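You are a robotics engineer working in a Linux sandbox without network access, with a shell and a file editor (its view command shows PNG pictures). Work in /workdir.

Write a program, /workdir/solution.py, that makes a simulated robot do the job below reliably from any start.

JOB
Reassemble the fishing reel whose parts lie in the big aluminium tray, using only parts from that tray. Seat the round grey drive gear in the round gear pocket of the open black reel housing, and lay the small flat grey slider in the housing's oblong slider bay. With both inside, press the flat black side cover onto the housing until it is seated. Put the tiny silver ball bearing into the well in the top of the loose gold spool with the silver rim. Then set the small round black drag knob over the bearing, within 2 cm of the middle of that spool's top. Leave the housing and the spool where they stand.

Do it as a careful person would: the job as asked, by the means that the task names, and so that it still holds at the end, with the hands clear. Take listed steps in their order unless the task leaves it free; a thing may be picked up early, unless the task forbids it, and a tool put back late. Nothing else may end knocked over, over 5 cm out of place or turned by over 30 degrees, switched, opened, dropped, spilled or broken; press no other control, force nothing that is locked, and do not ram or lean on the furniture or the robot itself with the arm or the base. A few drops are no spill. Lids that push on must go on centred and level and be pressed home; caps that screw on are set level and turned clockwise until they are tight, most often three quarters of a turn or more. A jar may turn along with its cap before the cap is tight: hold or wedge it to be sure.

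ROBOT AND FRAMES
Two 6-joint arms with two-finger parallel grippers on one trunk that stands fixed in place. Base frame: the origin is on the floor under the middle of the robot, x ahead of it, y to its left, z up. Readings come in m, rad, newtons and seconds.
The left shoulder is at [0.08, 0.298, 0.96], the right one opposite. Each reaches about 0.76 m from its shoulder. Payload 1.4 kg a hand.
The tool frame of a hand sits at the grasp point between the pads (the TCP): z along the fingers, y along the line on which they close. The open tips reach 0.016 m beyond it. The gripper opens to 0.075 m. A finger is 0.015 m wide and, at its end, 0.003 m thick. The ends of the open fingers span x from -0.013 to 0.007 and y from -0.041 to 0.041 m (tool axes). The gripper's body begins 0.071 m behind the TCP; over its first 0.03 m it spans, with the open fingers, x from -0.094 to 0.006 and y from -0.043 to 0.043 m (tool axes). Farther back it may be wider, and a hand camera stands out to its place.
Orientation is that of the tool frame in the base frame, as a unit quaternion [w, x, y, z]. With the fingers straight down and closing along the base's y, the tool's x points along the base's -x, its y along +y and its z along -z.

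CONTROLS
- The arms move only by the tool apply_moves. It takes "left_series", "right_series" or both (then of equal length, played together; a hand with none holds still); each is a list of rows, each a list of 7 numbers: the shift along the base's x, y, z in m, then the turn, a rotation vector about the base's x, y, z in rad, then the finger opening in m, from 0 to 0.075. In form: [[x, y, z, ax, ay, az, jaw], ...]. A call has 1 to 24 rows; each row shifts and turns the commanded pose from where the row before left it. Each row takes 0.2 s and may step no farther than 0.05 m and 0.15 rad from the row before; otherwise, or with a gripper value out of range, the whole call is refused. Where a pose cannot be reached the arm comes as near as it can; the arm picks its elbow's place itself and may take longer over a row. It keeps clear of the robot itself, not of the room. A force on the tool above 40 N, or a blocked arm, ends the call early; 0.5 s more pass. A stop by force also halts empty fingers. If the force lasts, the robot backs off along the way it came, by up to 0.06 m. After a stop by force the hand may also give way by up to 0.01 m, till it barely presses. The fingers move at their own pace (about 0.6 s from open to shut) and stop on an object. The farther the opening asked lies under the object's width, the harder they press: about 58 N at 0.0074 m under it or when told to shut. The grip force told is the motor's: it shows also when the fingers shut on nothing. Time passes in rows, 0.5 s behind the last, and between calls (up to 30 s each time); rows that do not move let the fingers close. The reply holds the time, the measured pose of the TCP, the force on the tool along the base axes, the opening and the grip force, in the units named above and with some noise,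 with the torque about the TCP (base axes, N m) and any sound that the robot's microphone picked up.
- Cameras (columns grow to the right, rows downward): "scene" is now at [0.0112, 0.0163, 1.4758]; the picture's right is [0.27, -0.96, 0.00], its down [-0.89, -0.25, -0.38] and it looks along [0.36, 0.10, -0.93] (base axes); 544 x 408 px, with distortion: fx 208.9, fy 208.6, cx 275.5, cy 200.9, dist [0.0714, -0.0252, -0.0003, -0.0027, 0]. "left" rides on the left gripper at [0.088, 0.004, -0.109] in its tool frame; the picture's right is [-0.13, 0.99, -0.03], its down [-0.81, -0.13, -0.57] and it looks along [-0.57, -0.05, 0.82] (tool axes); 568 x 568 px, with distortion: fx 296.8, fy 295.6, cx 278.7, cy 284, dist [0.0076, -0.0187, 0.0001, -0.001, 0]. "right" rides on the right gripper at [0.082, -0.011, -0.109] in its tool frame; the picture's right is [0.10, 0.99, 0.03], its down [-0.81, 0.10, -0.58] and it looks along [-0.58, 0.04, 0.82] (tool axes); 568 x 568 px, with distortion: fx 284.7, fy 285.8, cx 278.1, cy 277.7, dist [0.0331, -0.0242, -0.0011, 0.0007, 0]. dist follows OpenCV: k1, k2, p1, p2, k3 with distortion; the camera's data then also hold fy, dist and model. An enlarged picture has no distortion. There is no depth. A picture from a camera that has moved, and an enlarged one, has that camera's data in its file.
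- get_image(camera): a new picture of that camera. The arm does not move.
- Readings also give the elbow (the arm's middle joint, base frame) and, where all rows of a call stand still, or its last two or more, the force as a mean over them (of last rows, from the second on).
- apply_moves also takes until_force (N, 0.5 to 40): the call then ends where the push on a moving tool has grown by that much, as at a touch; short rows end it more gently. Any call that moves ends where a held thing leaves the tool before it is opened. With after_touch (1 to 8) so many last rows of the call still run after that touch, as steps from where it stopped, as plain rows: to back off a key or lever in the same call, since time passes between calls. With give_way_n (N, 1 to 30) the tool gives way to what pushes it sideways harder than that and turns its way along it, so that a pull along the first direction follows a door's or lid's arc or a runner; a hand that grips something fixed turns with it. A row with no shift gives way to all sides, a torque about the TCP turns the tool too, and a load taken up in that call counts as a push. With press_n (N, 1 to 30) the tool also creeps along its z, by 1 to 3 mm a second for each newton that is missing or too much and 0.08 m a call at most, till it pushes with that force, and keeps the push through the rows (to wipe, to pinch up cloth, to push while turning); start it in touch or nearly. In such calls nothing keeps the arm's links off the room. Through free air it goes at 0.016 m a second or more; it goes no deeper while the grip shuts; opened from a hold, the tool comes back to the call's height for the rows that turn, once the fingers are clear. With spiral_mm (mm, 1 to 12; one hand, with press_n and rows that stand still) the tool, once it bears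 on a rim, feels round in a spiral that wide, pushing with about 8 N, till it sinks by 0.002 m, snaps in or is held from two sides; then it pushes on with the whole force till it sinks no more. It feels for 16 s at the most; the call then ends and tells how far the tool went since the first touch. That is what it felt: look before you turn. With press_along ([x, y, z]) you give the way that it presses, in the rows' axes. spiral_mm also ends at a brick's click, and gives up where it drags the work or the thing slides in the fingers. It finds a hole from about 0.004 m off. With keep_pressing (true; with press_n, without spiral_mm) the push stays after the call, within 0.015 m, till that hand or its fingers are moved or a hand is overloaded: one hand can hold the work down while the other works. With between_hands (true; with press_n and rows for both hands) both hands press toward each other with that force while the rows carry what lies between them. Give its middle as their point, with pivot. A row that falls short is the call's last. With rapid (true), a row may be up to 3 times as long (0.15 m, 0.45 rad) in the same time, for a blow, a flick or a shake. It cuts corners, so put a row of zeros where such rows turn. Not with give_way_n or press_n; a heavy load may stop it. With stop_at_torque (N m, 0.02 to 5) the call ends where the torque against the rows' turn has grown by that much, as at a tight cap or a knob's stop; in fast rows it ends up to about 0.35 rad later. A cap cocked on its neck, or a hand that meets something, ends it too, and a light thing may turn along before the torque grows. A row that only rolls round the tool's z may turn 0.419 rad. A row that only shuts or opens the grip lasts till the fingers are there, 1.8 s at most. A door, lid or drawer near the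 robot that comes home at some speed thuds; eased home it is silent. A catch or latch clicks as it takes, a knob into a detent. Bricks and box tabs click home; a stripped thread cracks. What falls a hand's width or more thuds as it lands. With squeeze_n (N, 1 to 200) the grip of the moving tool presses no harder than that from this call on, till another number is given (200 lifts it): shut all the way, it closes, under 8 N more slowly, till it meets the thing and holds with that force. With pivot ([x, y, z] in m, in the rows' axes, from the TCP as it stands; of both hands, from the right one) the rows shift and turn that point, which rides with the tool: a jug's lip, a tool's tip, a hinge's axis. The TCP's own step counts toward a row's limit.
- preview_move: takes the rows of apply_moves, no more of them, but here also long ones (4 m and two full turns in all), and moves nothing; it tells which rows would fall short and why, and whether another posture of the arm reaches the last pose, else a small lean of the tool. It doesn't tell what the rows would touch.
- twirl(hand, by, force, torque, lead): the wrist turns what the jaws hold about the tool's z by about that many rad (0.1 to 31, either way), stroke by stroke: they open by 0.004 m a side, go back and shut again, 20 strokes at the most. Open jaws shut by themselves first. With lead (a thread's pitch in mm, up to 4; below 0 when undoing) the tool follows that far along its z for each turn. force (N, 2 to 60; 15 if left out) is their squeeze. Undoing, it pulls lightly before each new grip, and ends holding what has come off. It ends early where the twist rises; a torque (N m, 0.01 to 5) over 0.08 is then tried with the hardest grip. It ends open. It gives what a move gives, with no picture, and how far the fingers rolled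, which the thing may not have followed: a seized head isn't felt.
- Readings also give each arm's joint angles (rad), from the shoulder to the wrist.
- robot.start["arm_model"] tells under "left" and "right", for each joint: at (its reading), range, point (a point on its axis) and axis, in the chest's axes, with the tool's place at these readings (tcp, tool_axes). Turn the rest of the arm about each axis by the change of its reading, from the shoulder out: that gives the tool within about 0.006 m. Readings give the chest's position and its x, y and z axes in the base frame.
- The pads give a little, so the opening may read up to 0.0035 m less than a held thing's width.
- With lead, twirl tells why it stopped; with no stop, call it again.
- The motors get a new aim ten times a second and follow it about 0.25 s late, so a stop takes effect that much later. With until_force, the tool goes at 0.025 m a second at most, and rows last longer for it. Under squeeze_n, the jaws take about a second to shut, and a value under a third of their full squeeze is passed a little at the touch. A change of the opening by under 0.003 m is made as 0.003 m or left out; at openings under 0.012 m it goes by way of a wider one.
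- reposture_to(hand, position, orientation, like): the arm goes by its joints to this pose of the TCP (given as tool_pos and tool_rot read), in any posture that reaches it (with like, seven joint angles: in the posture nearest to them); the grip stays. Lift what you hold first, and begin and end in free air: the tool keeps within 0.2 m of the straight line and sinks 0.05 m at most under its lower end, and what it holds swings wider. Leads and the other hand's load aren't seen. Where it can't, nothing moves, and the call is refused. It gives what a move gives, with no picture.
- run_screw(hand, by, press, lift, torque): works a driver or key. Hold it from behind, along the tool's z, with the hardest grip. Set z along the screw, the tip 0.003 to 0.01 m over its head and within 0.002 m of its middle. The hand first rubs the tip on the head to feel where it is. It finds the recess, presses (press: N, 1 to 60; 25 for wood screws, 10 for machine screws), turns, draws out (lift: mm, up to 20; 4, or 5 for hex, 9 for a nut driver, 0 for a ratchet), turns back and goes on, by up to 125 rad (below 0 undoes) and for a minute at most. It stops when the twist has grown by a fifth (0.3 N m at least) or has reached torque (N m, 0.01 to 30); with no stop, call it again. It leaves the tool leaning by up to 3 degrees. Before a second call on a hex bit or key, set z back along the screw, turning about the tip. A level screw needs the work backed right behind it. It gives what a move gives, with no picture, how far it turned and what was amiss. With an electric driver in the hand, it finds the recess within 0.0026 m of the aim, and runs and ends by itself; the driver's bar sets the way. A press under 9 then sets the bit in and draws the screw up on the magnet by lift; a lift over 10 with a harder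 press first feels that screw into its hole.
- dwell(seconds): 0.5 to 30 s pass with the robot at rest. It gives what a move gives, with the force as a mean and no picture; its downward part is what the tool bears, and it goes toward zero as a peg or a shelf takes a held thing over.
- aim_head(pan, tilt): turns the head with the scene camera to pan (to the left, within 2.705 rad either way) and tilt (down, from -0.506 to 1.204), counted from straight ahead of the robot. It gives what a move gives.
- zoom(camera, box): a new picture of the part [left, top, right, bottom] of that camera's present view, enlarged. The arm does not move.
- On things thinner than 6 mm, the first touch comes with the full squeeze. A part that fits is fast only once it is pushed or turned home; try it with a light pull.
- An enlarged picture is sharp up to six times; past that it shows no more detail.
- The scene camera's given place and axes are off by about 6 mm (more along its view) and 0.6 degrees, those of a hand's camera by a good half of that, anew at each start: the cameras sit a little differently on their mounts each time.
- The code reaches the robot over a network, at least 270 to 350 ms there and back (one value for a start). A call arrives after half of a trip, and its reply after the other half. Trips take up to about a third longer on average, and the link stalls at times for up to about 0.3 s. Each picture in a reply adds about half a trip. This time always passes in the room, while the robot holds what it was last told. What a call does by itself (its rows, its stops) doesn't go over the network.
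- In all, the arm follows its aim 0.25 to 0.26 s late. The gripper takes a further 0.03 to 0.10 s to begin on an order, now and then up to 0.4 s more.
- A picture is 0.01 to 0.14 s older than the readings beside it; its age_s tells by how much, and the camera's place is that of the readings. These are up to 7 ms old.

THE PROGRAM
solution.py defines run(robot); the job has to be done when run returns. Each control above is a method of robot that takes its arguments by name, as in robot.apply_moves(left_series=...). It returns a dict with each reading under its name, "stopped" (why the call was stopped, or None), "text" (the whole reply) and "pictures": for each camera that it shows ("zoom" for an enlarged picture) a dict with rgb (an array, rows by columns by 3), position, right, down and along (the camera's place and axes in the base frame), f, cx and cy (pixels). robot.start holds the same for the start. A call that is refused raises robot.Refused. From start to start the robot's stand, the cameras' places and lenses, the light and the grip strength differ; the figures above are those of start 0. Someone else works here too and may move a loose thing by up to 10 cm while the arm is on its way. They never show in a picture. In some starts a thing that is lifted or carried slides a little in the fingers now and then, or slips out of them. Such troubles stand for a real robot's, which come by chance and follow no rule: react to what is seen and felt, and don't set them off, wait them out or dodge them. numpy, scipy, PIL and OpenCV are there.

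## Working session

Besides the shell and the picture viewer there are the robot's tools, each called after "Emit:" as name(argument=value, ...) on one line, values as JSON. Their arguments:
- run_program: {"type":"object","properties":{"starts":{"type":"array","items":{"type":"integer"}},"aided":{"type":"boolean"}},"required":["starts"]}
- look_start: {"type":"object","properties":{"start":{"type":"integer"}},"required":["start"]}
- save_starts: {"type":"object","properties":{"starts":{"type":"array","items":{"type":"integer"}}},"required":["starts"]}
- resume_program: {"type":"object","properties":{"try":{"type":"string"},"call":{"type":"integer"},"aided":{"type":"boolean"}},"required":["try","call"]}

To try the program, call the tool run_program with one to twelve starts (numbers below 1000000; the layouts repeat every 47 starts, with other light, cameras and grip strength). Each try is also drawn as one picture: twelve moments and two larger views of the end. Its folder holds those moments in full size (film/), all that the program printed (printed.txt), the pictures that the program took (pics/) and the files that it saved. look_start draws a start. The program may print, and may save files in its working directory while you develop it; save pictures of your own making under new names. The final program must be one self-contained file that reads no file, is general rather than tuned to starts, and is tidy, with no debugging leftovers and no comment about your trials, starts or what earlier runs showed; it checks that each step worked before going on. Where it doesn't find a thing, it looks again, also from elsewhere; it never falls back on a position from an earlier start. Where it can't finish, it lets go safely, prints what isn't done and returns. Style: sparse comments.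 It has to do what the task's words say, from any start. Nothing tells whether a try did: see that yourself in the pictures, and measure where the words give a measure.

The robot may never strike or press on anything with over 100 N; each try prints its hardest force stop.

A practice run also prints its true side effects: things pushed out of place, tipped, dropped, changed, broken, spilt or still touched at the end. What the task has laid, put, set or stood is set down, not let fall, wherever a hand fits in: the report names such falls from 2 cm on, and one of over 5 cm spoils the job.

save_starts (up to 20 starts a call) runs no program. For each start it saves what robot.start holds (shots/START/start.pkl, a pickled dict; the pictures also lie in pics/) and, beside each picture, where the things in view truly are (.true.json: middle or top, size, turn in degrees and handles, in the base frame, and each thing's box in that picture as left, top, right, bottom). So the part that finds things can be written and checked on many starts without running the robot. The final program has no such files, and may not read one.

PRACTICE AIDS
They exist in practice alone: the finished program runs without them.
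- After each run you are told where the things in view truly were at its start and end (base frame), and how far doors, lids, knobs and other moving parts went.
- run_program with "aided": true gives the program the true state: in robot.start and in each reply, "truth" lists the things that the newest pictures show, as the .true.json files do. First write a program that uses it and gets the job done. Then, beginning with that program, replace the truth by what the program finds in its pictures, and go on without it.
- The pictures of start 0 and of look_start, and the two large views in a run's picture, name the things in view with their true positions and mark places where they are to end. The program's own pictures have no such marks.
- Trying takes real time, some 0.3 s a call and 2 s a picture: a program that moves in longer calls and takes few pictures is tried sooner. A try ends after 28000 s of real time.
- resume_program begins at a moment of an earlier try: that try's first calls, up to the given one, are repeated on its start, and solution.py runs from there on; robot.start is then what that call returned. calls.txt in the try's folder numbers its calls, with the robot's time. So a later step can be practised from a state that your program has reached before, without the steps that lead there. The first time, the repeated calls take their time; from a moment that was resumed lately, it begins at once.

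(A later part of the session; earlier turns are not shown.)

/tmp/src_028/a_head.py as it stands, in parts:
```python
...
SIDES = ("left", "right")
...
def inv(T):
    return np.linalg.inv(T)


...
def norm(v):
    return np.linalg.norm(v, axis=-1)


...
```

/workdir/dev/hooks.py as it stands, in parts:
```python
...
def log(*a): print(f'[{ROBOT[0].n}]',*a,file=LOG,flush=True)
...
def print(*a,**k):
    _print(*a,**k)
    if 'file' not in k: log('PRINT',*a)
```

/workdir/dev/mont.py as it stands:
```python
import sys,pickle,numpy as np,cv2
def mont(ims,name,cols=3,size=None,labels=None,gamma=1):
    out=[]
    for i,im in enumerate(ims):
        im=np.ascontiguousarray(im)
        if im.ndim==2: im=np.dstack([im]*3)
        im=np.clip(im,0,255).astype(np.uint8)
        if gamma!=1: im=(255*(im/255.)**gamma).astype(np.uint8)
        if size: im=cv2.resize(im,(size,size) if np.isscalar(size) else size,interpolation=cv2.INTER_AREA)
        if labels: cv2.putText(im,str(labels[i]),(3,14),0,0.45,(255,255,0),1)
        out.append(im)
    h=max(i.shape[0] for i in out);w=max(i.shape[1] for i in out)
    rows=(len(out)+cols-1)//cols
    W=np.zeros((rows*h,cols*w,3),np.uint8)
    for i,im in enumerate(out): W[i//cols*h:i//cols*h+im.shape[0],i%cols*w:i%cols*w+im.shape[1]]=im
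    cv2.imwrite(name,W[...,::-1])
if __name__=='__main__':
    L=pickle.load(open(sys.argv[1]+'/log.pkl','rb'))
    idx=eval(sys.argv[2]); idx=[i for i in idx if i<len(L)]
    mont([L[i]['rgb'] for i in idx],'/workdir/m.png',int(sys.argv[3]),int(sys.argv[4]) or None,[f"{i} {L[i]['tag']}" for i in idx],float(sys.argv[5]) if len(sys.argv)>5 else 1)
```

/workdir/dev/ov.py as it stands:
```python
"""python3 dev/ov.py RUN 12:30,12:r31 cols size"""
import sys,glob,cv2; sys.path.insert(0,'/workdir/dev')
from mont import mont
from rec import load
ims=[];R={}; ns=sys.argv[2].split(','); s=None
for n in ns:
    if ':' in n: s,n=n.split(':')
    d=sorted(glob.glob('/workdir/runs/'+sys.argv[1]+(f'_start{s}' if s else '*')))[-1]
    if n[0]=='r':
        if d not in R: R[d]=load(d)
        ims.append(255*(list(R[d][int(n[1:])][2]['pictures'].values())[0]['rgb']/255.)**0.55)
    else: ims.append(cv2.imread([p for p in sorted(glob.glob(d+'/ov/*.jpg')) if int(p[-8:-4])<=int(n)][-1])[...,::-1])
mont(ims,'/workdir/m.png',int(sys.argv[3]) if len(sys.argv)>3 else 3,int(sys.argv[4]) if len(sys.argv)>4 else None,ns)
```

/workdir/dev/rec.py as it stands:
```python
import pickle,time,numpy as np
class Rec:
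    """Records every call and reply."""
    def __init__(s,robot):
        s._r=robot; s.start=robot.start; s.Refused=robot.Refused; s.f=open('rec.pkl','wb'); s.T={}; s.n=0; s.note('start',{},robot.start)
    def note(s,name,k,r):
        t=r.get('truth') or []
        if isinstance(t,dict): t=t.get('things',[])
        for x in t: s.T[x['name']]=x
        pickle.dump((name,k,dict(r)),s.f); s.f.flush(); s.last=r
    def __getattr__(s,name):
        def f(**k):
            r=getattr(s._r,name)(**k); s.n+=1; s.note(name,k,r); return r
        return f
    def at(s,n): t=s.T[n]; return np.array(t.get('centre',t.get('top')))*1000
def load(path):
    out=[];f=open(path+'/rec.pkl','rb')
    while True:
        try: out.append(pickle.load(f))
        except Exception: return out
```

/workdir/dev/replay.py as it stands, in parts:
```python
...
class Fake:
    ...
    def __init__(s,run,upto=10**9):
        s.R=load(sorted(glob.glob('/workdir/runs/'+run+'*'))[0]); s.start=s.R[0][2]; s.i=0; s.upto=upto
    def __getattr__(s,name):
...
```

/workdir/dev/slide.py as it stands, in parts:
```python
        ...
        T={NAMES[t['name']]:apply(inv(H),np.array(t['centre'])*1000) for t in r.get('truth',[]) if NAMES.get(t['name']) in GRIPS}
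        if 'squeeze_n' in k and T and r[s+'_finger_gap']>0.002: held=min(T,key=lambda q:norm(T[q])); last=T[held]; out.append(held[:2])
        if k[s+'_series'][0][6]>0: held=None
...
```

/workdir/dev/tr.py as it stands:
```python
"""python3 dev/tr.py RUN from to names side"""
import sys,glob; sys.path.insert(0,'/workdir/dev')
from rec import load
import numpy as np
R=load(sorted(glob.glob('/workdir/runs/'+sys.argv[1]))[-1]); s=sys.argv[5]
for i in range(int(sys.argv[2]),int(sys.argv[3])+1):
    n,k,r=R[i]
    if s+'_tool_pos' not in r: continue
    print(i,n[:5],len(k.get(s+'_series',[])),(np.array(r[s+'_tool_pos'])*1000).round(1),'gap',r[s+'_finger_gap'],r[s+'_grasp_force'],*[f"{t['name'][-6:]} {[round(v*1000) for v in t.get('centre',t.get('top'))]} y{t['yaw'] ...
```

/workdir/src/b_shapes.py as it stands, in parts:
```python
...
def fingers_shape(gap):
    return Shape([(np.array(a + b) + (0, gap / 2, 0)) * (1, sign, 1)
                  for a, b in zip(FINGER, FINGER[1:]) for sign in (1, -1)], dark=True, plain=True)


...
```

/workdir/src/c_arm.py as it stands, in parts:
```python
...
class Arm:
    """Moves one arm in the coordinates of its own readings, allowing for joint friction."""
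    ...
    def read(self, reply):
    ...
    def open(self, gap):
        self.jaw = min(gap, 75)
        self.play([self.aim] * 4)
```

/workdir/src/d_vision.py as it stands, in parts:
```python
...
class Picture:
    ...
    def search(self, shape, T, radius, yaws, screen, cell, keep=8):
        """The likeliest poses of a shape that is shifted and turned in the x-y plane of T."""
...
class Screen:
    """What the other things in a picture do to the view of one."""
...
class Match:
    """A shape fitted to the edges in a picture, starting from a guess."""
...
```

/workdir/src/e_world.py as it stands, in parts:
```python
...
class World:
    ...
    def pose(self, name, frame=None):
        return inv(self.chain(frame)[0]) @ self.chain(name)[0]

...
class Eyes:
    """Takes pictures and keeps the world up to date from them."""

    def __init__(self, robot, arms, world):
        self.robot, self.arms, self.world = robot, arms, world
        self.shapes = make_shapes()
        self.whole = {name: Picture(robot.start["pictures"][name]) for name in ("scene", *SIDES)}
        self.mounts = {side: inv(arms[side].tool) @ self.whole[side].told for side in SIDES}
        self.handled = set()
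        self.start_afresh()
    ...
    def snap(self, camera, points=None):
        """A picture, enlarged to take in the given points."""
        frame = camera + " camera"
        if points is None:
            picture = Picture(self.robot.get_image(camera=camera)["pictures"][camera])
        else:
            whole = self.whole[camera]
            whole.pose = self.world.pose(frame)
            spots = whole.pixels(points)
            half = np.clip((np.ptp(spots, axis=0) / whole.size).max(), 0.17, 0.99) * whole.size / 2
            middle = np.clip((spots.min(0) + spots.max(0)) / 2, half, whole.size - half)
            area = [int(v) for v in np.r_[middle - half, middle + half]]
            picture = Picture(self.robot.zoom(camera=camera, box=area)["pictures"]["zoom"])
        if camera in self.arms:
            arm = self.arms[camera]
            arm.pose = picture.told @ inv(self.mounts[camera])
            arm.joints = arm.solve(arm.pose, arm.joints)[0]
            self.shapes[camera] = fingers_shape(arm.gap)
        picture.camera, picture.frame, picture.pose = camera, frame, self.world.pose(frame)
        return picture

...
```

```bash
cd /workdir && python3 dev/tr.py 030_start7 486 496 'drag knob,spool well' left | cut -c1-140; grep -E '^\[(489|49[0-5])\] +(glide)' runs/030_start7/log.txt | sed -E 's/ +/ /g';  grep -E '^\[(29[0-9])\] +(left|PRINT)' runs/030_start6/log.txt | sed -E 's/ +/ /g'; python3 dev/ov.py 030 6:295,6:298,7:488,7:496 4 420
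```

```text
486 apply 5 [321.3 139.8 804.2] gap 0.0242 22.2 l well [322, 138, 778] y-82 tNone g knob [321, 139, 793] y-61 t2
487 apply 5 [322.9 138.7 807.2] gap 0.0242 22.2 l well [322, 138, 778] y-82 tNone g knob [322, 138, 796] y-61 t2
489 apply 6 [324.8 136.5 803.1] gap 0.0241 22.0 l well [322, 138, 778] y-82 tNone g knob [325, 136, 792] y-62 t3
490 apply 6 [325.6 137.9 803.2] gap 0.0241 22.6 l well [322, 138, 778] y-82 tNone g knob [325, 136, 792] y-61 t3
491 apply 5 [325.6 138.  803.1] gap 0.0241 21.8 l well [322, 138, 778] y-82 tNone g knob [325, 136, 792] y-61 t3
492 apply 5 [325.6 138.  803. ] gap 0.0241 21.9 l well [322, 138, 778] y-82 tNone g knob [325, 136, 792] y-61 t3
493 apply 5 [325.5 138.1 803. ] gap 0.0241 22.3 l well [322, 138, 778] y-82 tNone g knob [325, 136, 792] y-62 t3
494 apply 4 [325.5 138.3 803. ] gap 0.0291 0.1 l well [323, 141, 778] y-82 tNone g knob [326, 137, 792] y-61 t0
495 apply 8 [325.2 137.6 827.7] gap 0.0291 0.0 l well [323, 141, 778] y-82 tNone g knob [326, 137, 792] y-61 t0
[489] glide [ 0.8 -0.8 -5.5] err [ 1.4 -1.5 1.7] F [-0.6 1.5 4.1] gap 24.1
[490] glide [-0.6 2.8 -1.7] err [ 1.4 -1.5 1.8] F [ 0.1 -0.4 3.4] gap 24.1
[491] glide [-1.4 1.5 -1.8] err [ 1.4 -1.4 1.7] F [-0.6 -0.3 4.9] gap 24.1
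[492] glide [-1.4 1.4 -1.7] err [ 1.4 -1.4 1.6] F [-0.9 -0.6 6.2] gap 24.1
[493] glide [-1.3 1.5 -1.6] err [ 1.2 -1.4 1.6] F [-1.2 -0.4 5.2] gap 24.1
[495] glide [-0.5 0.3 24.5] err [ 0.2 -1. 0.1] F [-0.3 -0.1 -2.3] gap 29.1
[295] left ok sc 0.55 sh 0.30 d [-7.3 -7.2 11.4 0.2 0.4 -0.7]
[298] left ok sc 0.58 sh 0.25 d [-0.3 1.5 -0.1 0.2 0.3 -0.8]
```

View /workdir/m.png

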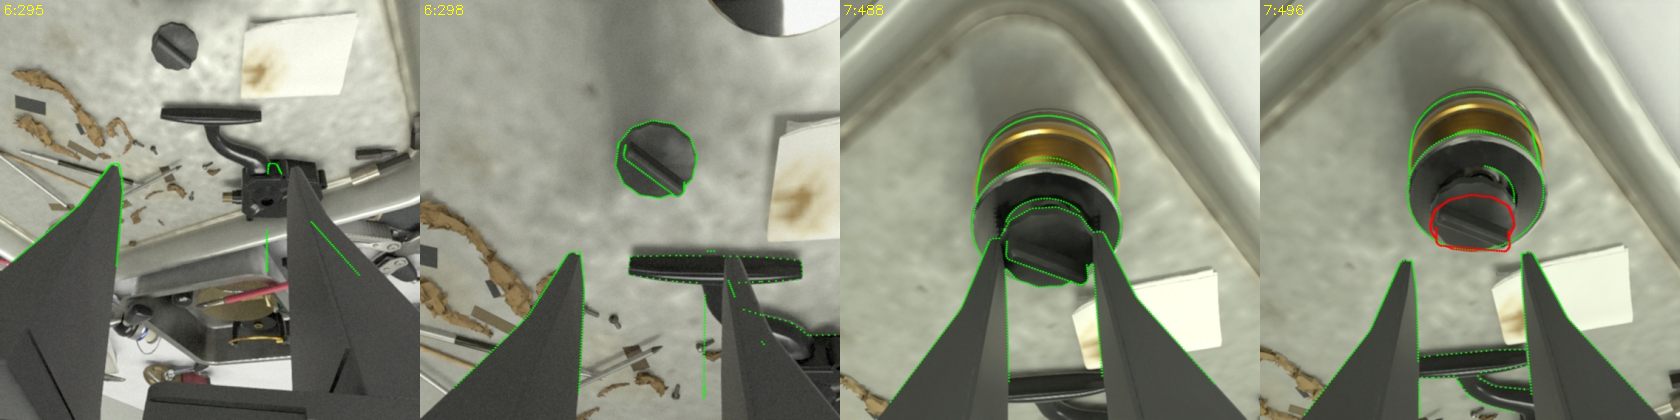

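```bash
cd /workdir && cat > dev/fingtest.py <<'E'
import sys,re; sys.path.insert(0,'/workdir')
from dev.core import *
for d in sorted(x for a in sys.argv[1:] for x in glob.glob('/workdir/runs/'+a)):
    R=load(d); L=open(d+'/log.txt').read()
    class F: start=R[0][2]
    arms={s:Arm(F,s) for s in SIDES}; M={s:inv(arms[s].tool)@Picture(R[0][2]['pictures'][s]).told for s in SIDES}
    for s in SIDES:
        rows=[]
        idx=[i for i,r in enumerate(R) if r[0]=='zoom' and r[1]['camera']==s and re.search(rf'\[{i}\] +{s} ',L)]
        for i in idx:
            cal=R[i+1][0]=='get_image'
            if not cal and idx.index(i)%5: continue
            p=Picture(R[i][2]['pictures']['zoom']); gap=[r[2][s+'_finger_gap'] for r in R[:i] if s+'_finger_gap' in r[2]][-1]*1000
            S=fingers_shape(gap); S.dark=False; T=p.pose@inv(M[s]); sc=Screen(p.pose[:3,3],{},T); sp=np.diag([4,4,4,.01,.01,.007])**2
            ms=sorted([Match(p,S,g,g,sp,sc,3.5) for g in p.search(S,T,20,[0],sc,1.4)],key=lambda m:-m.score); m=Match(p,S,ms[0].pose,T,sp,sc)
            other=[x.score for x in ms if norm((x.pose-m.pose)[:3,3])>3]+[0]
            S.dark=True; m2=Match(p,S,m.pose,T,sp,sc)
            rows.append((cal,m.score,other[0],m2.score,*(inv(T)@m.pose)[:3,3],*(inv(T)@m2.pose)[:3,3]))
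        if not rows: continue
        a=np.array(rows,float); c=a[:,0]>0; med=np.median(a[:,4:7],0); dev=norm(a[:,4:7]-med); med2=np.median(a[:,7:],0)
        print(d[14:],s,'cal',a[c,1],'2nd',a[c,2].max().round(2),'dev',dev[c].max().round(1),'| rest min',a[~c,1].min().round(2),'dev',dev[~c].max().round(1),'| dark min',a[:,3].min().round(2),'dev',norm(a[:,7:]-med2).max().round(1),'diff',(med-med2).round(1),flush=True)
E
OMP_NUM_THREADS=1 python3 dev/fingtest.py '030_start[0125]' '028_start1*' > /tmp/a.txt 2>&1 & OMP_NUM_THREADS=1 python3 dev/fingtest.py '030_start[67]' '029_start[02]' '028_start[29]*' ; wait; cat /tmp/a.txt
```

```text
028_start21 left cal [0.69] 2nd 0.31 dev 0.3 | rest min 0.49 dev 3.2 | dark min 0.16 dev 2.3 diff [ 0.2  0.1 -0.2]
028_start21 right cal [0.9] 2nd 0.46 dev 0.2 | rest min 0.68 dev 0.2 | dark min 0.53 dev 0.0 diff [-0.2  0.   0.3]
028_start26 left cal [0.78 0.77 0.82 0.77] 2nd 0.45 dev 0.2 | rest min 0.69 dev 0.5 | dark min 0.33 dev 1.3 diff [-0.1  0.   0.1]
028_start26 right cal [0.83] 2nd 0.58 dev 1.2 | rest min 0.69 dev 0.6 | dark min 0.63 dev 1.2 diff [ 0.  0. -0.]
028_start9 left cal [0.68] 2nd 0.24 dev 0.1 | rest min 0.53 dev 2.4 | dark min 0.19 dev 2.1 diff [ 0.2  0.  -0.1]
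028_start9 right cal [0.84] 2nd 0.37 dev 0.9 | rest min 0.9 dev 0.9 | dark min 0.65 dev 0.9 diff [-0.1  0.   0.2]
029_start0 left cal [0.8  0.81 0.77 0.79] 2nd 0.49 dev 0.4 | rest min 0.64 dev 1.8 | dark min 0.52 dev 2.3 diff [0.1 0.  0.1]
029_start0 right cal [0.83] 2nd 0.36 dev 1.0 | rest min 0.64 dev 0.2 | dark min 0.46 dev 0.8 diff [-0.1 -0.   0.1]
029_start2 left cal [0.76] 2nd 0.23 dev 0.2 | rest min 0.62 dev 0.6 | dark min 0.3 dev 1.5 diff [ 0.2  0.  -0.3]
029_start2 right cal [0.83] 2nd 0.37 dev 0.4 | rest min 0.88 dev 0.4 | dark min 0.63 dev 0.9 diff [-0.3  0.1  0.6]
030_start6 left cal [0.76 0.75 0.78 0.77] 2nd 0.44 dev 0.2 | rest min 0.65 dev 2.2 | dark min 0.37 dev 2.8 diff [0.1 0.  0.1]
030_start6 right cal [0.79] 2nd 0.56 dev 1.0 | rest min 0.68 dev 1.6 | dark min 0.38 dev 2.2 diff [-0.3  0.   0.8]
030_start7 left cal [0.8  0.8  0.78 0.96 0.88] 2nd 0.62 dev 0.5 | rest min 0.64 dev 1.7 | dark min 0.35 dev 1.7 diff [0. 0. 0.]
030_start7 right cal [0.78 0.84] 2nd 0.43 dev 0.8 | rest min 0.81 dev 3.1 | dark min 0.6 dev 2.4 diff [-0.1 -0.   0.3]
028_start11 left cal [0.79] 2nd 0.24 dev 0.4 | rest min 0.64 dev 2.3 | dark min 0.46 dev 1.8 diff [ 0.  -0.  -0.2]
028_start11 right cal [0.86] 2nd 0.6 dev 1.2 | rest min 0.87 dev 1.2 | dark min 0.66 dev 0.9 diff [ 0.2 -0.  -0.3]
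028_start12 left cal [0.78] 2nd 0.27 dev 0.6 | rest min 0.73 dev 2.5 | dark min 0.13 dev 1.2 diff [ 0.   0.1 -0.1]
028_start12 right cal [0.77] 2nd 0.46 dev 0.5 | rest min 0.77 dev 0.5 | dark min 0.44 dev 0.2 diff [ 0.1 -0.1 -0.2]
028_start16 left cal [0.73] 2nd 0.47 dev 0.1 | rest min 0.66 dev 2.0 | dark min 0.32 dev 1.8 diff [-0.   0.   0.4]
028_start16 right cal [0.84] 2nd 0.47 dev 0.0 | rest min 0.84 dev 2.9 | dark min 0.66 dev 3.5 diff [-0.1 -0.   0.2]
030_start0 left cal [0.79 0.69 0.7  0.72] 2nd 0.48 dev 0.5 | rest min 0.73 dev 1.6 | dark min 0.35 dev 1.6 diff [ 0. -0. -0.]
Traceback (most recent call last):
  File "/workdir/dev/fingtest.py", line 21, in <module>
    print(d[14:],s,'cal',a[c,1],'2nd',a[c,2].max().round(2),'dev',dev[c].max().round(1),'| rest min',a[~c,1].min().round(2),'dev',dev[~c].max().round(1),'| dark min',a[:,3].min().round(2),'dev',norm(a[:,7:]-med2).max().round(1),'diff',(med-med2).round(1),flush=True)
                                                                                                     ~~~~~~~~~~~^^
ValueError: zero-size array to reduction operation minimum which has no identity
```

```bash
cd /workdir && wc -l src/*.py && cat src/a_head.py src/b_shapes.py src/c_arm.py
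```

```text
   90 src/a_head.py
  192 src/b_shapes.py
  144 src/c_arm.py
  169 src/d_vision.py
  395 src/e_world.py
  445 src/f_job.py
 1435 total
"""Reassemble the fishing reel in the aluminium tray.

Lengths are millimetres and poses are 4 x 4 matrices. Edge models of the parts are fitted to the
pictures, and one Kalman filter tracks the parts together with the errors of arms and cameras.
"""
import itertools
from collections import namedtuple
from contextlib import suppress

import cv2
import numpy as np
from scipy.linalg import block_diag
from scipy.spatial import ConvexHull
from scipy.spatial.transform import Rotation

DEG = np.pi / 180
SIDES = ("left", "right")


class Setback(Exception):
    """A step did not work and may be tried again."""


# ---------------------------------------------------------------- poses

def pose(place=(0, 0, 0), turn=(0, 0, 0)):
    T = np.eye(4)
    T[:3, :3] = cv2.Rodrigues(np.array(turn, float))[0]
    T[:3, 3] = place
    return T


def flat(x, y, z=0.0, yaw=0.0):
    return pose((x, y, z), (0, 0, yaw))


def raised(T, height):
    return pose((0, 0, height)) @ T


def inv(T):
    return np.linalg.inv(T)


def apply(T, points):
    return np.asarray(points) @ T[:3, :3].T + T[:3, 3]


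def turn_of(T):
    return Rotation.from_matrix(T[:3, :3]).as_rotvec()


def yaw_of(T):
    return np.arctan2(T[1, 0], T[0, 0])


def heading_of(hand):
    return np.arctan2(-hand[0, 1], hand[1, 1])


def tilt_of(T):
    return np.arccos(np.clip(T[2, 2], -1, 1))


def difference(A, B):
    """Shift and rotation vector that take B to A."""
    return np.r_[A[:3, 3] - B[:3, 3], turn_of(A @ inv(B))]


def stepped(T, step):
    moved = pose(turn=step[3:]) @ T
    moved[:3, 3] = T[:3, 3] + step[:3]
    return moved


def wrap(angle):
    return (angle + np.pi) % (2 * np.pi) - np.pi


def norm(v):
    return np.linalg.norm(v, axis=-1)


def unit(v):
    return v / np.maximum(norm(v), 1e-9)[..., None]


def hand_pose(heading, lean):
    """Fingers down, closing level across the heading, tips leaning out along it."""
    return flat(0, 0, 0, heading) @ pose(turn=(0, np.pi - lean, 0))


# ---------------------------------------------------------------- shapes

class Shape:
    """Convex solids and drawn loops, with their edges sampled for matching."""

    def __init__(self, solids, loops=(), dark=False, plain=False, period=2 * np.pi, well=0.0, error=0.15):
        self.dark, self.plain, self.period, self.well, self.error = dark, plain, period, well, error
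        self.corners = np.vstack([*solids, *loops])
        self.radius = norm(self.corners[:, :2]).max()
        self.height = self.corners[:, 2].max()
        lines, planes = [], []
        for corners in solids:
            hull = ConvexHull(corners)
            planes.append(np.unique(hull.equations.round(4), axis=0))
            normals = hull.equations[:, :3]
            for face, (tri, others) in enumerate(zip(corners[hull.simplices], hull.neighbors)):
                lines += [(tri[i - 1], tri[i - 2], normals[face], normals[other], False)
                          for i, other in enumerate(others)
                          if other > face and normals[face] @ normals[other] < 0.99999]
        up = np.array([0, 0, 1.0])
        lines += [(a, b, up, up, True) for loop in loops for a, b in zip(loop, np.roll(loop, 1, 0))]
        samples = []
        for a, b, *rest in lines:
            n = max(1, round(norm(b - a) / 0.8))
            samples += [(a + (b - a) * (i + 0.5) / n, unit(b - a), *rest) for i in range(n)]
        self.points, self.tangents, self.face1, self.face2, self.drawn = map(np.array, zip(*samples))
        self.first = np.cumsum([0] + [len(p) for p in planes[:-1]])
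        self.planes = np.vstack(planes).astype(np.float32)

    def hit(self, eye, points, grow=0.0):
        """The share of the way from the eye to each point at which the shape is met."""
        share = np.full(len(points), np.inf)
        near = norm(np.cross(eye, unit(points - eye))) < norm(self.corners).max() + 1 + grow
        rate = (points[near] - eye).astype(np.float32) @ self.planes[:, :3].T + np.float32(1e-9)
        t = (grow - self.planes[:, :3] @ eye - self.planes[:, 3]).astype(np.float32) / rate
        enter = np.maximum.reduceat(np.where(rate < 0, t, -np.inf), self.first, axis=1)
        leave = np.minimum.reduceat(np.where(rate > 0, t, np.inf), self.first, axis=1)
        share[near] = np.where((enter < leave) & (leave > 0), enter, np.inf).min(1)
        return share

    def hides(self, eye, points):
        share = np.minimum(self.hit(eye, points, 0.6), 1)
        entry = eye + share[:, None] * (points - eye)
        return (share < 1 - 1.5 / norm(eye)) & (np.maximum(norm(entry[:, :2]), norm(points[:, :2])) >= self.well)

    def distance(self, points):
        beyond = points @ self.planes[:, :3].T + self.planes[:, 3]
        return np.maximum.reduceat(beyond, self.first, axis=1).min(1)

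    def edges(self, eye, most=900):
        """Points, tangents and outward normals of the edges in sight, and which are outline."""
        ray = unit(eye - self.points)
        front1, front2 = (ray * self.face1).sum(1) > 0, (ray * self.face2).sum(1) > 0
        across = np.cross(self.tangents, ray)
        i = np.flatnonzero(((front1 != front2) | (front1 & self.drawn)) & (norm(across) > 0.3))
        i = i[::len(i) // most + 1]
        i = i[self.hit(eye, self.points[i], -0.06) > 1]
        points, normals = self.points[i], unit(across[i])
        normals *= np.where((normals * (self.face1 + self.face2)[i]).sum(1) < 0, -1, 1)[:, None]
        outline = ~self.drawn[i]
        for aside in (0.15, 0.7):
            outline &= np.isinf(self.hit(eye, points + aside * normals))
        keep = outline | self.drawn[i] | (not self.plain)
        return points[keep], self.tangents[i][keep], normals[keep], outline[keep]


def ring(radius, z, middle=(0, 0), n=24):
    angles = (np.arange(n) + 0.5) * 2 * np.pi / n
    radius = radius / np.sqrt(np.sinc(2 / n))
    return np.c_[middle[0] + radius * np.cos(angles), middle[1] + radius * np.sin(angles), np.full(n, z)]


def lathe(profile, middle=(0, 0), n=24):
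    return np.vstack([ring(radius, z, middle, n) for radius, z in profile])


def prism(outline, *heights):
    return np.array([(x, y, z) for z in heights for x, y in outline], float)


def box(xs, ys, zs):
    return np.array(list(itertools.product(xs, ys, zs)), float)


def rod(radius, x0, x1, y, z):
    return lathe([(radius, x0), (radius, x1)], (y, z), 16)[:, [2, 0, 1]]


def swept(path, sections):
    """Solids that join upright cross-sections (sideways, height) along a level path."""
    ahead = unit(np.gradient(np.array(path, float), axis=0))
    cuts = [[(x - ty * s, y + tx * s, z) for s, z in section]
            for (x, y), (tx, ty), section in zip(path, ahead, sections)]
    return [np.array(a + b) for a, b in zip(cuts, cuts[1:])]


def tube(stations):
    circle = ring(1, 0, n=12)[:, :2]
    return swept([s[:2] for s in stations], [circle * (w, h) + (0, z) for _, _, w, h, z in stations])


def inset(outline, depth):
    along = unit(np.roll(outline, -1, 0) - outline)
    after = np.c_[-along[:, 1], along[:, 0]]
    before = np.roll(after, 1, 0)
    return outline + depth * (after + before) / (1 + (after * before).sum(1))[:, None]


BODY = np.array([(17.48, 17.48), (10.69, 23.46), (-8.18, 24.64), (-25.28, 21.76), (-35.26, 13.9),
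                 (-38.35, 0.94), (-32.46, -13.94), (-14.77, -17.54), (8.32, -17.74), (17.31, -9.36)])
EARS = [(11.38, 25.26), (-26.04, 23.49), (-36.08, -9.79), (-9.63, -19.53)]
TRAY_FLOOR, TRAY_RIM, CLUTTER_HEIGHT = np.array([116.5, 162.0]), 22.0, 58.0


def housing_shape():
    inner = inset(BODY, 2.6)
    walls = [prism([BODY[i], BODY[i - 1], inner[i - 1], inner[i]], 1.9, 16.89) for i in range(len(BODY))]
    bosses = [lathe([(3, 6), (3, 17.13)], ear, 12) for ear in EARS]
    neck = [rod(4.96, 17, 24.6, 8.51, 11.77), rod(3.81, 24, 31.6, 8.51, 11.77)]
    stem = tube([(6.45, -16.7, 9.0, 6.6, 6.8), (10.77, -24.71, 6.76, 5.9, 7.22), (21.18, -29.65, 5.75, 5.14, 6.9),
                 (28.59, -33.65, 5.28, 4.52, 6.55), (34.57, -41.59, 4.77, 4.87, 6.4),
                 (36.35, -48.65, 4.63, 4.31, 5.84), (36.17, -56.93, 5.08, 3.44, 4.43)])
    foot = tube([(6.14, -58.22, 2.51, 4.26, 6.11), (20.03, -58.83, 3.63, 5.17, 5.48), (35.36, -59.7, 4.05, 5.9, 5.92),
                 (50.29, -61.14, 3.5, 5.9, 5.91), (67.38, -63.54, 2.36, 4.44, 6.01)])
    return Shape([prism(BODY, 0.43, 2)] + walls + bosses + neck + stem + foot,
                 [ring(1.34, 17.13, ear, 10) for ear in EARS], dark=True, plain=True)


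def cover_shape(glaring=False):
    ears = [lathe([(3, 2.0), (3, 4.52)], ear, 12) for ear in EARS]
    loops = [ring(1.34, 4.52, ear, 10) for ear in EARS] + [ring(4.44, 9.1)] + [ring(7, 9.1)] * glaring
    return Shape([prism(BODY, 2.48, 4.21), lathe([(10.87, 4.21), (7, 9.1)])] + ears, loops, dark=not glaring, plain=True)


def slider_shape():
    plate = [(-11.27, -1.53), (-4.19, -12.53), (4.67, -13.07), (10.66, -7.72), (10.16, 10.96), (8.15, 13.02),
             (-6.14, 13.93), (-10.2, 10.51)]
    ridge = itertools.repeat([(-1.2, 1.5), (1.2, 1.5), (-1.2, 4.7), (1.2, 4.7), (-0.84, 5.53), (0.84, 5.53), (0, 5.89)])
    return Shape([prism(plate, 0.2, 1.55), rod(3.91, -8.26, 8.86, 7.87, 4.24)]
                 + swept([(-8.28, 2.53), (-8.93, -2.94), (-3.92, -11.01)], ridge)
                 + swept([(6.49, 3.96), (8.87, -0.63), (8.6, -8.01), (5.11, -11.02)], ridge))


def knob_shape():
    bar = np.vstack([box((-1.91, 1.91), (-10.4, 10.4), (3.1, 9)), box((-0.9, 0.9), (-11.39, 11.39), (3.1, 9)),
                     box((-0.9, 0.9), (-10.4, 10.4), (9.97,))])
    return Shape([lathe([(12.71, 0.1), (12.71, 3.11), (3, 4.5)], n=12), bar], dark=True, period=np.pi)


def rounded(half, radius):
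    corners = ring(radius, 0)[:, :2]
    return corners + np.sign(corners) * (half - radius)


def tray_shape():
    return Shape([prism(rounded(TRAY_FLOOR, 18), 0, 0.5)], [prism(rounded(TRAY_FLOOR + 23, 44), TRAY_RIM - 1.5)],
                 period=np.pi, error=3)


FINGER = [[(6.5, 0.1, 15), (5, 0.1, 16), (-2, 0.1, 16), (-6, 0.1, 14), (6.5, 2.5, 15), (6.5, 3.05, 14), (-2, 2.5, 15.5)],
          [(6.5, 0, -12.3), (6.5, 7.7, -12.3), (-25, 0, -12.3), (-25, 7.7, -12.3)],
          [(6.5, 0, -58), (6.5, 26.75, -58), (-58, 0, -58), (-58, 26.75, -58)]]
TIPS = np.array([(6, 0, 15.6), (-2, 0, 16)])
KNUCKLE = (6.5, 0, -38)  # beyond it the gripper's body blocks the hand camera's view


def fingers_shape(gap):
    return Shape([(np.array(a + b) + (0, gap / 2, 0)) * (1, sign, 1)
                  for a, b in zip(FINGER, FINGER[1:]) for sign in (1, -1)], dark=True, plain=True)


def finger_points(gap):
    z = np.arange(15.0, -58, -2.5)
    back = np.interp(z, [-58, -12.3, 14, 15], [-58, -25, -6, -3])
    thick = np.interp(z, [-58, -12.3, 15], [26.75, 7.7, 2.7])
    return np.vstack([np.c_[6.5 + share * (back - 6.5), sign * (gap / 2 + outer * thick), z]
                      for share in np.linspace(0, 1, 5) for sign in (1, -1) for outer in (0, 1)])


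def make_shapes():
    return {
        "tray": tray_shape(), "housing": housing_shape(), "cover": cover_shape(), "knob": knob_shape(),
        "slider": slider_shape(), "glaring cover": cover_shape(glaring=True),
        "gear": Shape([lathe([(13.55, 0.1), (13.55, 4.39)], n=40), lathe([(3.87, 4.39), (3.87, 15.1), (3, 16.7)])],
                      [ring(2.6, 16.7), ring(12.6, 4.39, n=40)], period=0),
        "spool": Shape([lathe([(21.05, 29), (21.05, 31.3), (20.3, 32.2)], n=48),
                        lathe([(21.46, 2), (21.46, 14.4)], n=48), lathe([(14.2, 14.4), (14.2, 29)], n=32)],
                       [ring(11.87, 32.2, n=32)], period=0, well=11.87),
        "bearing": Shape([lathe([(5.5, 0), (5.5, 4)], n=36)], [ring(4.5, 4), ring(3.2, 4)], period=0),
    }


# ---------------------------------------------------------------- arms

class Arm:
    """Moves one arm in the coordinates of its own readings, allowing for joint friction."""

    JOINTS = [0, 1, 3, 4, 5, 6]
    STIFFNESS = np.array([80, 80, 80, 30, 30, 30]) * 1000

    def __init__(self, robot, side):
        self.robot, self.side = robot, side
        model = robot.start["arm_model"][side]
        chest = np.array(robot.start["chest position"])
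        self.zero = np.array(model["at"])[self.JOINTS]
        self.limits = np.array(model["range"])[self.JOINTS]
        self.limits[2, 0] = 0.33  # keeps the elbow bent
        self.pivots = (np.array(model["point"])[self.JOINTS] + chest) * 1000
        self.axes = unit(np.array(model["axis"])[self.JOINTS])
        self.tool = pose((model["tcp"] + chest) * 1000, turn_of(np.array(model["tool_axes"]).T))
        self.sag = np.zeros(6)
        self.drag = np.array([3.0, 14, 11, 10, 4, 6]) / 1000
        self.read(robot.start)
        self.aim, self.jaw, self.sounds = self.pose, min(self.gap, 75), ""

    def read(self, reply):
        w, x, y, z = reply[self.side + "_tool_rot"]
        told = pose(np.array(reply[self.side + "_tool_pos"]) * 1000, Rotation.from_quat([x, y, z, w]).as_rotvec())
        joints = np.array(reply[self.side + "_joint angles"])[self.JOINTS]
        T, J = self.forward(joints)
        noise = np.diag([150.0 ** 2] * 3 + [4.0] * 3)
        self.joints = joints + J.T @ np.linalg.solve(J @ J.T + noise, difference(told, T))
        self.pose = self.forward(self.joints)[0]
        self.gap = reply[self.side + "_finger_gap"] * 1000
        self.force = np.array(reply[self.side + "_wrist_force"])

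    def forward(self, joints):
        """The tool's pose and its Jacobian (shift, turn)."""
        T, axes, pivots = np.eye(4), [], []
        for axis, pivot, angle in zip(self.axes, self.pivots, joints - self.zero):
            axes.append(T[:3, :3] @ axis)
            pivots.append(apply(T, pivot))
            link = pose(turn=axis * angle)
            link[:3, 3] = pivot - link[:3, :3] @ pivot
            T = T @ link
        T = T @ self.tool
        return T, np.c_[np.cross(axes, T[:3, 3] - np.array(pivots)), axes].T

    def bearing(self, place):
        dx, dy = place[:2] - self.pivots[0, :2]
        return np.arctan2(dy, dx)

    def solve(self, target, joints=None):
        """Joint angles for a pose, and how far they stay from their limits (negative: out of reach)."""
        if joints is None:
            bearing, up = self.bearing(target[:3, 3]), self.axes[0, 2]
            roll = wrap(bearing - np.arctan2(-target[0, 1], target[1, 1]))
            joints = np.array([up * bearing, 0.8, 1.2, 1.1, np.pi / 2, up * roll])
        low, high = self.limits.T
        for _ in range(15):
            T, J = self.forward(joints)
            error = difference(target, T)
            if np.abs(error).max() < 1e-4:
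                return joints, min((joints - low).min(), (high - joints).min())
            step = np.linalg.lstsq(J, error, rcond=None)[0]
            joints = np.clip(joints + step * min(1, 0.4 / np.abs(step).max()), low - 0.05, high + 0.05)
        return joints, -1.0

    def reach(self, target, joints=None):
        joints, margin = self.solve(target, joints)
        if margin < -0.02:
            raise Setback(f"a pose is out of the {self.side} arm's reach")
        return joints

    def play(self, poses, **options):
        rows, aims = [], []
        for target in poses:
            step = difference(target, aims[-1] if aims else self.aim)
            n = int(max(norm(step[:3]) / 45, norm(step[3:]) / 0.14)) + 1
            rows += [np.r_[step[:3] / n / 1000, step[3:] / n, self.jaw / 1000].tolist()] * n
            aims += [stepped(target, -step * i / n) for i in reversed(range(n))]
        for i in range(0, len(rows), 24):
            reply = self.robot.apply_moves(**{self.side + "_series": rows[i:i + 24]}, **options)
            self.read(reply)
            self.aim = aims[i:i + 24][-1]
            self.sounds += "".join(line for line in reply["text"].splitlines() if line.startswith("heard"))
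            if reply["stopped"]:
                self.aim = self.pose
                break
        return reply

    def play_joints(self, path, **options):
        return self.play([self.forward(joints)[0] for joints in path], **options)

    def strain(self, newtons):
        """How far the joints' aims must lead for the fingertips to press straight down."""
        T, J = self.forward(self.joints)
        return -newtons * (J[2] + np.cross(J[3:].T, T[:3, :3] @ TIPS[0])[:, 2]) / self.STIFFNESS

    def glide(self, targets, pace=6.0, push=0.0):
        """Go straight from pose to pose, each joint led by the lag that its friction asks for."""
        path = [self.joints]
        for start, target in zip([self.pose] + targets, targets):
            step = difference(target, start)
            n = int(max(norm(step[:3]), norm(step[3:]) * 250) / pace) + 2
            for share in np.sin(np.linspace(0, np.pi / 2, n + 1)[1:]):
                path.append(self.reach(stepped(start, step * share), path[-1]))
        way, led = np.zeros(6), []
        for before, joints in zip(path, path[1:]):
            way = np.clip(way + (joints - before) / (0.3 * self.drag), -1, 1)
            led.append(joints + self.sag + way * self.drag)
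        reply = self.play_joints(led + [led[-1] + self.strain(push * share) for share in (0.5, 1, 1)])
        if reply["stopped"]:
            raise Setback(reply["stopped"])
        miss = np.clip(path[-1] - self.joints, -0.02, 0.02) * (np.abs(self.joints - path[0]) > self.drag)
        return miss * (np.abs(way) == 1), way

    def go(self, target, pace=6.0):
        miss, way = self.glide([target], pace)
        self.sag += 0.35 * miss
        self.drag = np.clip(self.drag + 0.15 * miss * way, 0.001, 0.04)

    def swing(self, target):
        """Go to a pose by the joints, through free air."""
        end = self.reach(target)
        n = int(np.abs(end - self.joints).max() / 0.08) + 2
        shares = (1 - np.cos(np.linspace(0, np.pi, n + 1)[1:])) / 2
        self.play_joints([self.joints + self.sag + (end - self.joints) * share for share in shares])

    def drawn_in(self, bearing):
        return flat(*self.pivots[0, :2], self.pivots[1, 2] + 50, bearing) @ pose((240, 0, 0)) @ hand_pose(0, 0)

    def press(self, newtons):
        """Press down harder by about this much."""
        joints = self.solve(self.aim, self.joints)[0]
        return self.play_joints([joints + self.strain(newtons * share) for share in (0.25, 0.5, 0.75, 1, 1, 1)])

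    def squeeze(self, newtons):
        self.jaw = 0
        self.play([self.aim] * 8, squeeze_n=newtons)

    def open(self, gap):
        self.jaw = min(gap, 75)
        self.play([self.aim] * 4)
```

```bash
cd /workdir && cat src/d_vision.py
```

```text
# ---------------------------------------------------------------- pictures

class Picture:
    def __init__(self, data):
        self.rgb = data["rgb"]
        self.focal = np.array([data["f"], data.get("fy", data["f"])])
        self.middle = np.array([data["cx"], data["cy"]])
        self.lens = data.get("dist", np.zeros(5))
        self.size = np.array(self.rgb.shape[1::-1])
        axes = np.array([data["right"], data["down"], data["along"]]).T
        self.told = self.pose = pose(np.array(data["position"]) * 1000, turn_of(axes))
        self.grey = self.rgb.astype(np.float32).mean(2)

    def pixels(self, points):
        seen = apply(inv(self.pose), points)
        x, y = np.moveaxis(seen[..., :2] / np.maximum(seen[..., 2:], 1), -1, 0)
        k1, k2, p1, p2 = self.lens[:4]
        r2 = np.minimum(x * x + y * y, 2.5)
        radial = 1 + k1 * r2 + k2 * r2 * r2 + 2 * (p1 * y + p2 * x) * (r2 < 2.5)
        return np.stack([x * radial + p2 * r2, y * radial + p1 * r2], -1) * self.focal + self.middle

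    def shows(self, points):
        return (np.abs(self.pixels(points) - self.size / 2) < self.size / 2 - 4).all(-1)

    def grain(self, place):
        """The width of a pixel at a place."""
        return max(apply(inv(self.pose), place)[2], 1) / self.focal[0]

    def sample(self, image, points, blur):
        grain = self.grain(points.reshape(-1, 3).mean(0))
        smooth = cv2.GaussianBlur(image, (0, 0), max(0.6, blur / grain))
        where = self.pixels(points).astype(np.float32).reshape(len(points), -1, 2)
        values = cv2.remap(smooth, where, None, cv2.INTER_CUBIC, borderMode=cv2.BORDER_REPLICATE)
        return values.reshape(points.shape[:-1] + image.shape[2:])

    def edge_offsets(self, T, edges, rising, reach):
        """For each model edge, the way along its normal to an edge in the picture, and its contrast."""
        points, tangents, normals = (v[:, None, None] for v in edges[:3])
        step = max(reach / 14, self.grain(T[:3, 3]) / 2)
        n = int(reach / step) + 3
        across = np.arange(-n, n + 1) * step
        strip = points + normals * across[:, None, None] + tangents * np.linspace(-0.5, 0.5, 3)[:, None]
        profile = self.sample(self.grey, apply(T, strip), 0.8 * step).mean(2)
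        slope = (profile[:, 2:] - profile[:, :-2]) / 2
        slope = np.where(rising[:, None], slope, np.abs(slope))
        before, peak, after = slope[:, :-2], slope[:, 1:-1], slope[:, 2:]
        contrast = np.where((peak >= before) & (peak > after) & (peak > 0.8), peak / (profile[:, 2:-2] + 30), 0)
        best = np.arange(len(peak)), (np.sqrt(contrast) * np.exp(-(across[2:-2] / reach) ** 2)).argmax(1)
        fine = (before - after)[best] / np.minimum(2 * (before - 2 * peak + after)[best], -1e-6)
        return across[2:-2][best[1]] + step * np.clip(fine, -0.5, 0.5), contrast[best]

    def support(self, T, edges, rising, detail):
        """How well the picture's gradients line up with each model edge, from -1 to 1."""
        points, tangents, normals = edges[:3]
        step = max(detail, 0.7 * self.grain(T[:3, 3]))
        along = np.cross(normals, unit(points - apply(inv(T), self.pose[:3, 3])))
        around = points[:, None] + step * np.stack([normals, -normals, along, -along], 1)
        shade = np.log(np.maximum(self.sample(self.grey, apply(T, around), step), 0) + 20)
        a, b = shade[:, 0] - shade[:, 1], shade[:, 2] - shade[:, 3]
        return (a * np.where(rising, np.abs(a), a) - b * b) / (a * a + b * b + 0.04 ** 2)

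    def search(self, shape, T, radius, yaws, screen, cell, keep=8):
        """The likeliest poses of a shape that is shifted and turned in the x-y plane of T."""
        eye = apply(inv(T), self.pose[:3, 3])
        level = np.median(shape.corners[:, 2])
        if abs(eye[2] - level) < 0.25 * norm(eye):
            return []
        outlines = []
        for yaw in yaws:
            turn = flat(0, 0, 0, yaw)
            points, tangents, normals, outline = shape.edges(apply(inv(turn), eye), 350)
            seen = apply(turn, np.array([points, points + 0.1 * tangents, points + 0.1 * normals]))
            seen = seen[:, outline | (not shape.dark)] - eye
            spot, ahead, aside = (eye + seen * (level - eye[2]) / seen[..., 2:])[..., :2] @ [1, 1j]
            out = 1j * (ahead - spot) / np.abs(ahead - spot)
            outlines.append((spot / cell, out * np.sign((out.conj() * (aside - spot)).real)))
        half = int(max(np.abs(spots).max() for spots, _ in outlines)) + 2
        n = int(radius / cell)
        x, y = np.meshgrid(*[np.arange(-n - half, n + half + 1) * cell] * 2)
        grid = apply(T, np.stack([x, y, np.full_like(x, level)], -1))
        gy, gx = np.gradient(np.log(np.maximum(self.sample(self.grey, grid, 0.5 * cell), 0) + 20))
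        power, window = (1, 5) if shape.dark else (2, 1)
        strongest = cv2.dilate(gx ** 2 + gy ** 2, np.ones((window, window)))
        field = ((gx + 1j * gy) / np.sqrt(strongest + 0.04 ** 2)) ** power * self.shows(grid)
        coarse = grid[2::4, 2::4]
        hidden = screen.hides(coarse.reshape(-1, 3), shape.dark).reshape(coarse.shape[:2])
        field *= 1 - cv2.resize(hidden.astype(float), x.shape)
        field = cv2.GaussianBlur(np.dstack([field.real, field.imag]).astype(np.float32), (0, 0), 0.7)
        found = []
        for yaw, (spots, out) in zip(yaws, outlines):
            stencil = np.zeros((2 * half + 1,) * 2, complex)
            np.add.at(stencil, (np.rint(spots.imag).astype(int) + half, np.rint(spots.real).astype(int) + half),
                      out ** power / len(out))
            scores = cv2.matchTemplate(field, np.dstack([stencil.real, stencil.imag]).astype(np.float32), cv2.TM_CCORR)
            for _ in range(keep):
                _, score, _, (u, v) = cv2.minMaxLoc(scores)
                found.append((score, (u - n) * cell, (v - n) * cell, yaw))
                cv2.circle(scores, (u, v), 5, -1, -1)
        best = []
        for score, x, y, yaw in sorted(found, reverse=True):
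            if all(np.hypot(x - a, y - b) > 5 * cell or abs(wrap(yaw - c)) > 0.4 for a, b, c in best):
                best.append((x, y, yaw))
        return [T @ flat(x, y, 0, yaw) for x, y, yaw in best[:keep]]


def twist(T):
    return np.r_[T[:3, 3], turn_of(T)]


def adjoint(T):
    A = block_diag(T[:3, :3], T[:3, :3])
    A[:3, 3:] = np.cross(T[:3, 3], T[:3, :3].T).T
    return A


class Screen:
    """What the other things in a picture do to the view of one."""

    def __init__(self, eye, others, hand):
        self.eye, self.others, self.hand = eye, others, hand

    def hides(self, points, dark=False):
        """Points that are covered, or that belong to a dark outline on a dark ground."""
        out = np.zeros(len(points), bool)
        for shape, back in self.others.values():
            eye, local = apply(back, self.eye), apply(back, points)
            out |= shape.hides(eye, local)
            if shape.dark and np.any(dark):
                out |= dark & np.isfinite(shape.hit(eye, local, -0.1))
        if self.hand is not None:
            out |= np.cross(points - self.eye, apply(self.hand, KNUCKLE) - self.eye) @ self.hand[:3, 1] > 0
        return out

    def lighter(self, points):
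        """Points with a lighter ground behind them; the spool is a mirror and may be anything."""
        if "spool" not in self.others:
            return True
        shape, back = self.others["spool"]
        return np.isinf(shape.hit(apply(back, self.eye), apply(back, points)))


class Match:
    """A shape fitted to the edges in a picture, starting from a guess."""

    def __init__(self, picture, shape, guess, expected, spread, screen, reach=2.0):
        self.shape, self.pose, self.score, self.share, self.info = shape, guess, 0.0, 0.0, np.zeros((6, 6))
        grain, stiffness = picture.grain(guess[:3, 3]), inv(spread)
        for i, span in enumerate(np.geomspace(reach, 0.6, 8) + grain):
            T = self.pose
            if i % 4 == 0:
                edges = shape.edges(apply(inv(T), picture.pose[:3, 3]))
                points = apply(T, edges[0])
                seen = picture.shows(points) & ~screen.hides(points, edges[3] & shape.dark)
                if seen.sum() < 15:
                    return
                edges = [v[seen] for v in edges]
                rising = edges[3] & shape.dark & screen.lighter(points[seen])
            offsets, contrast = picture.edge_offsets(T, edges, rising, span)
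            weights = np.minimum(contrast / 0.04, 1) * np.where(edges[3], 1, 0.7) / (1 + (offsets / (0.3 * span)) ** 2)
            weights /= (0.3 * span) ** 2 + grain ** 2
            rows = np.c_[edges[2], np.cross(edges[0], edges[2])]
            self.info = rows.T @ (rows * weights[:, None])
            pull = rows.T @ (weights * offsets) + stiffness @ twist(inv(T) @ expected)
            step = np.linalg.solve(self.info + stiffness, pull)
            self.pose = T @ pose(step[:3], step[3:])
        self.edges, self.share = edges, seen.mean()
        self.score = picture.support(self.pose, edges, rising, min(shape.radius / 18, 0.5)).mean()
```

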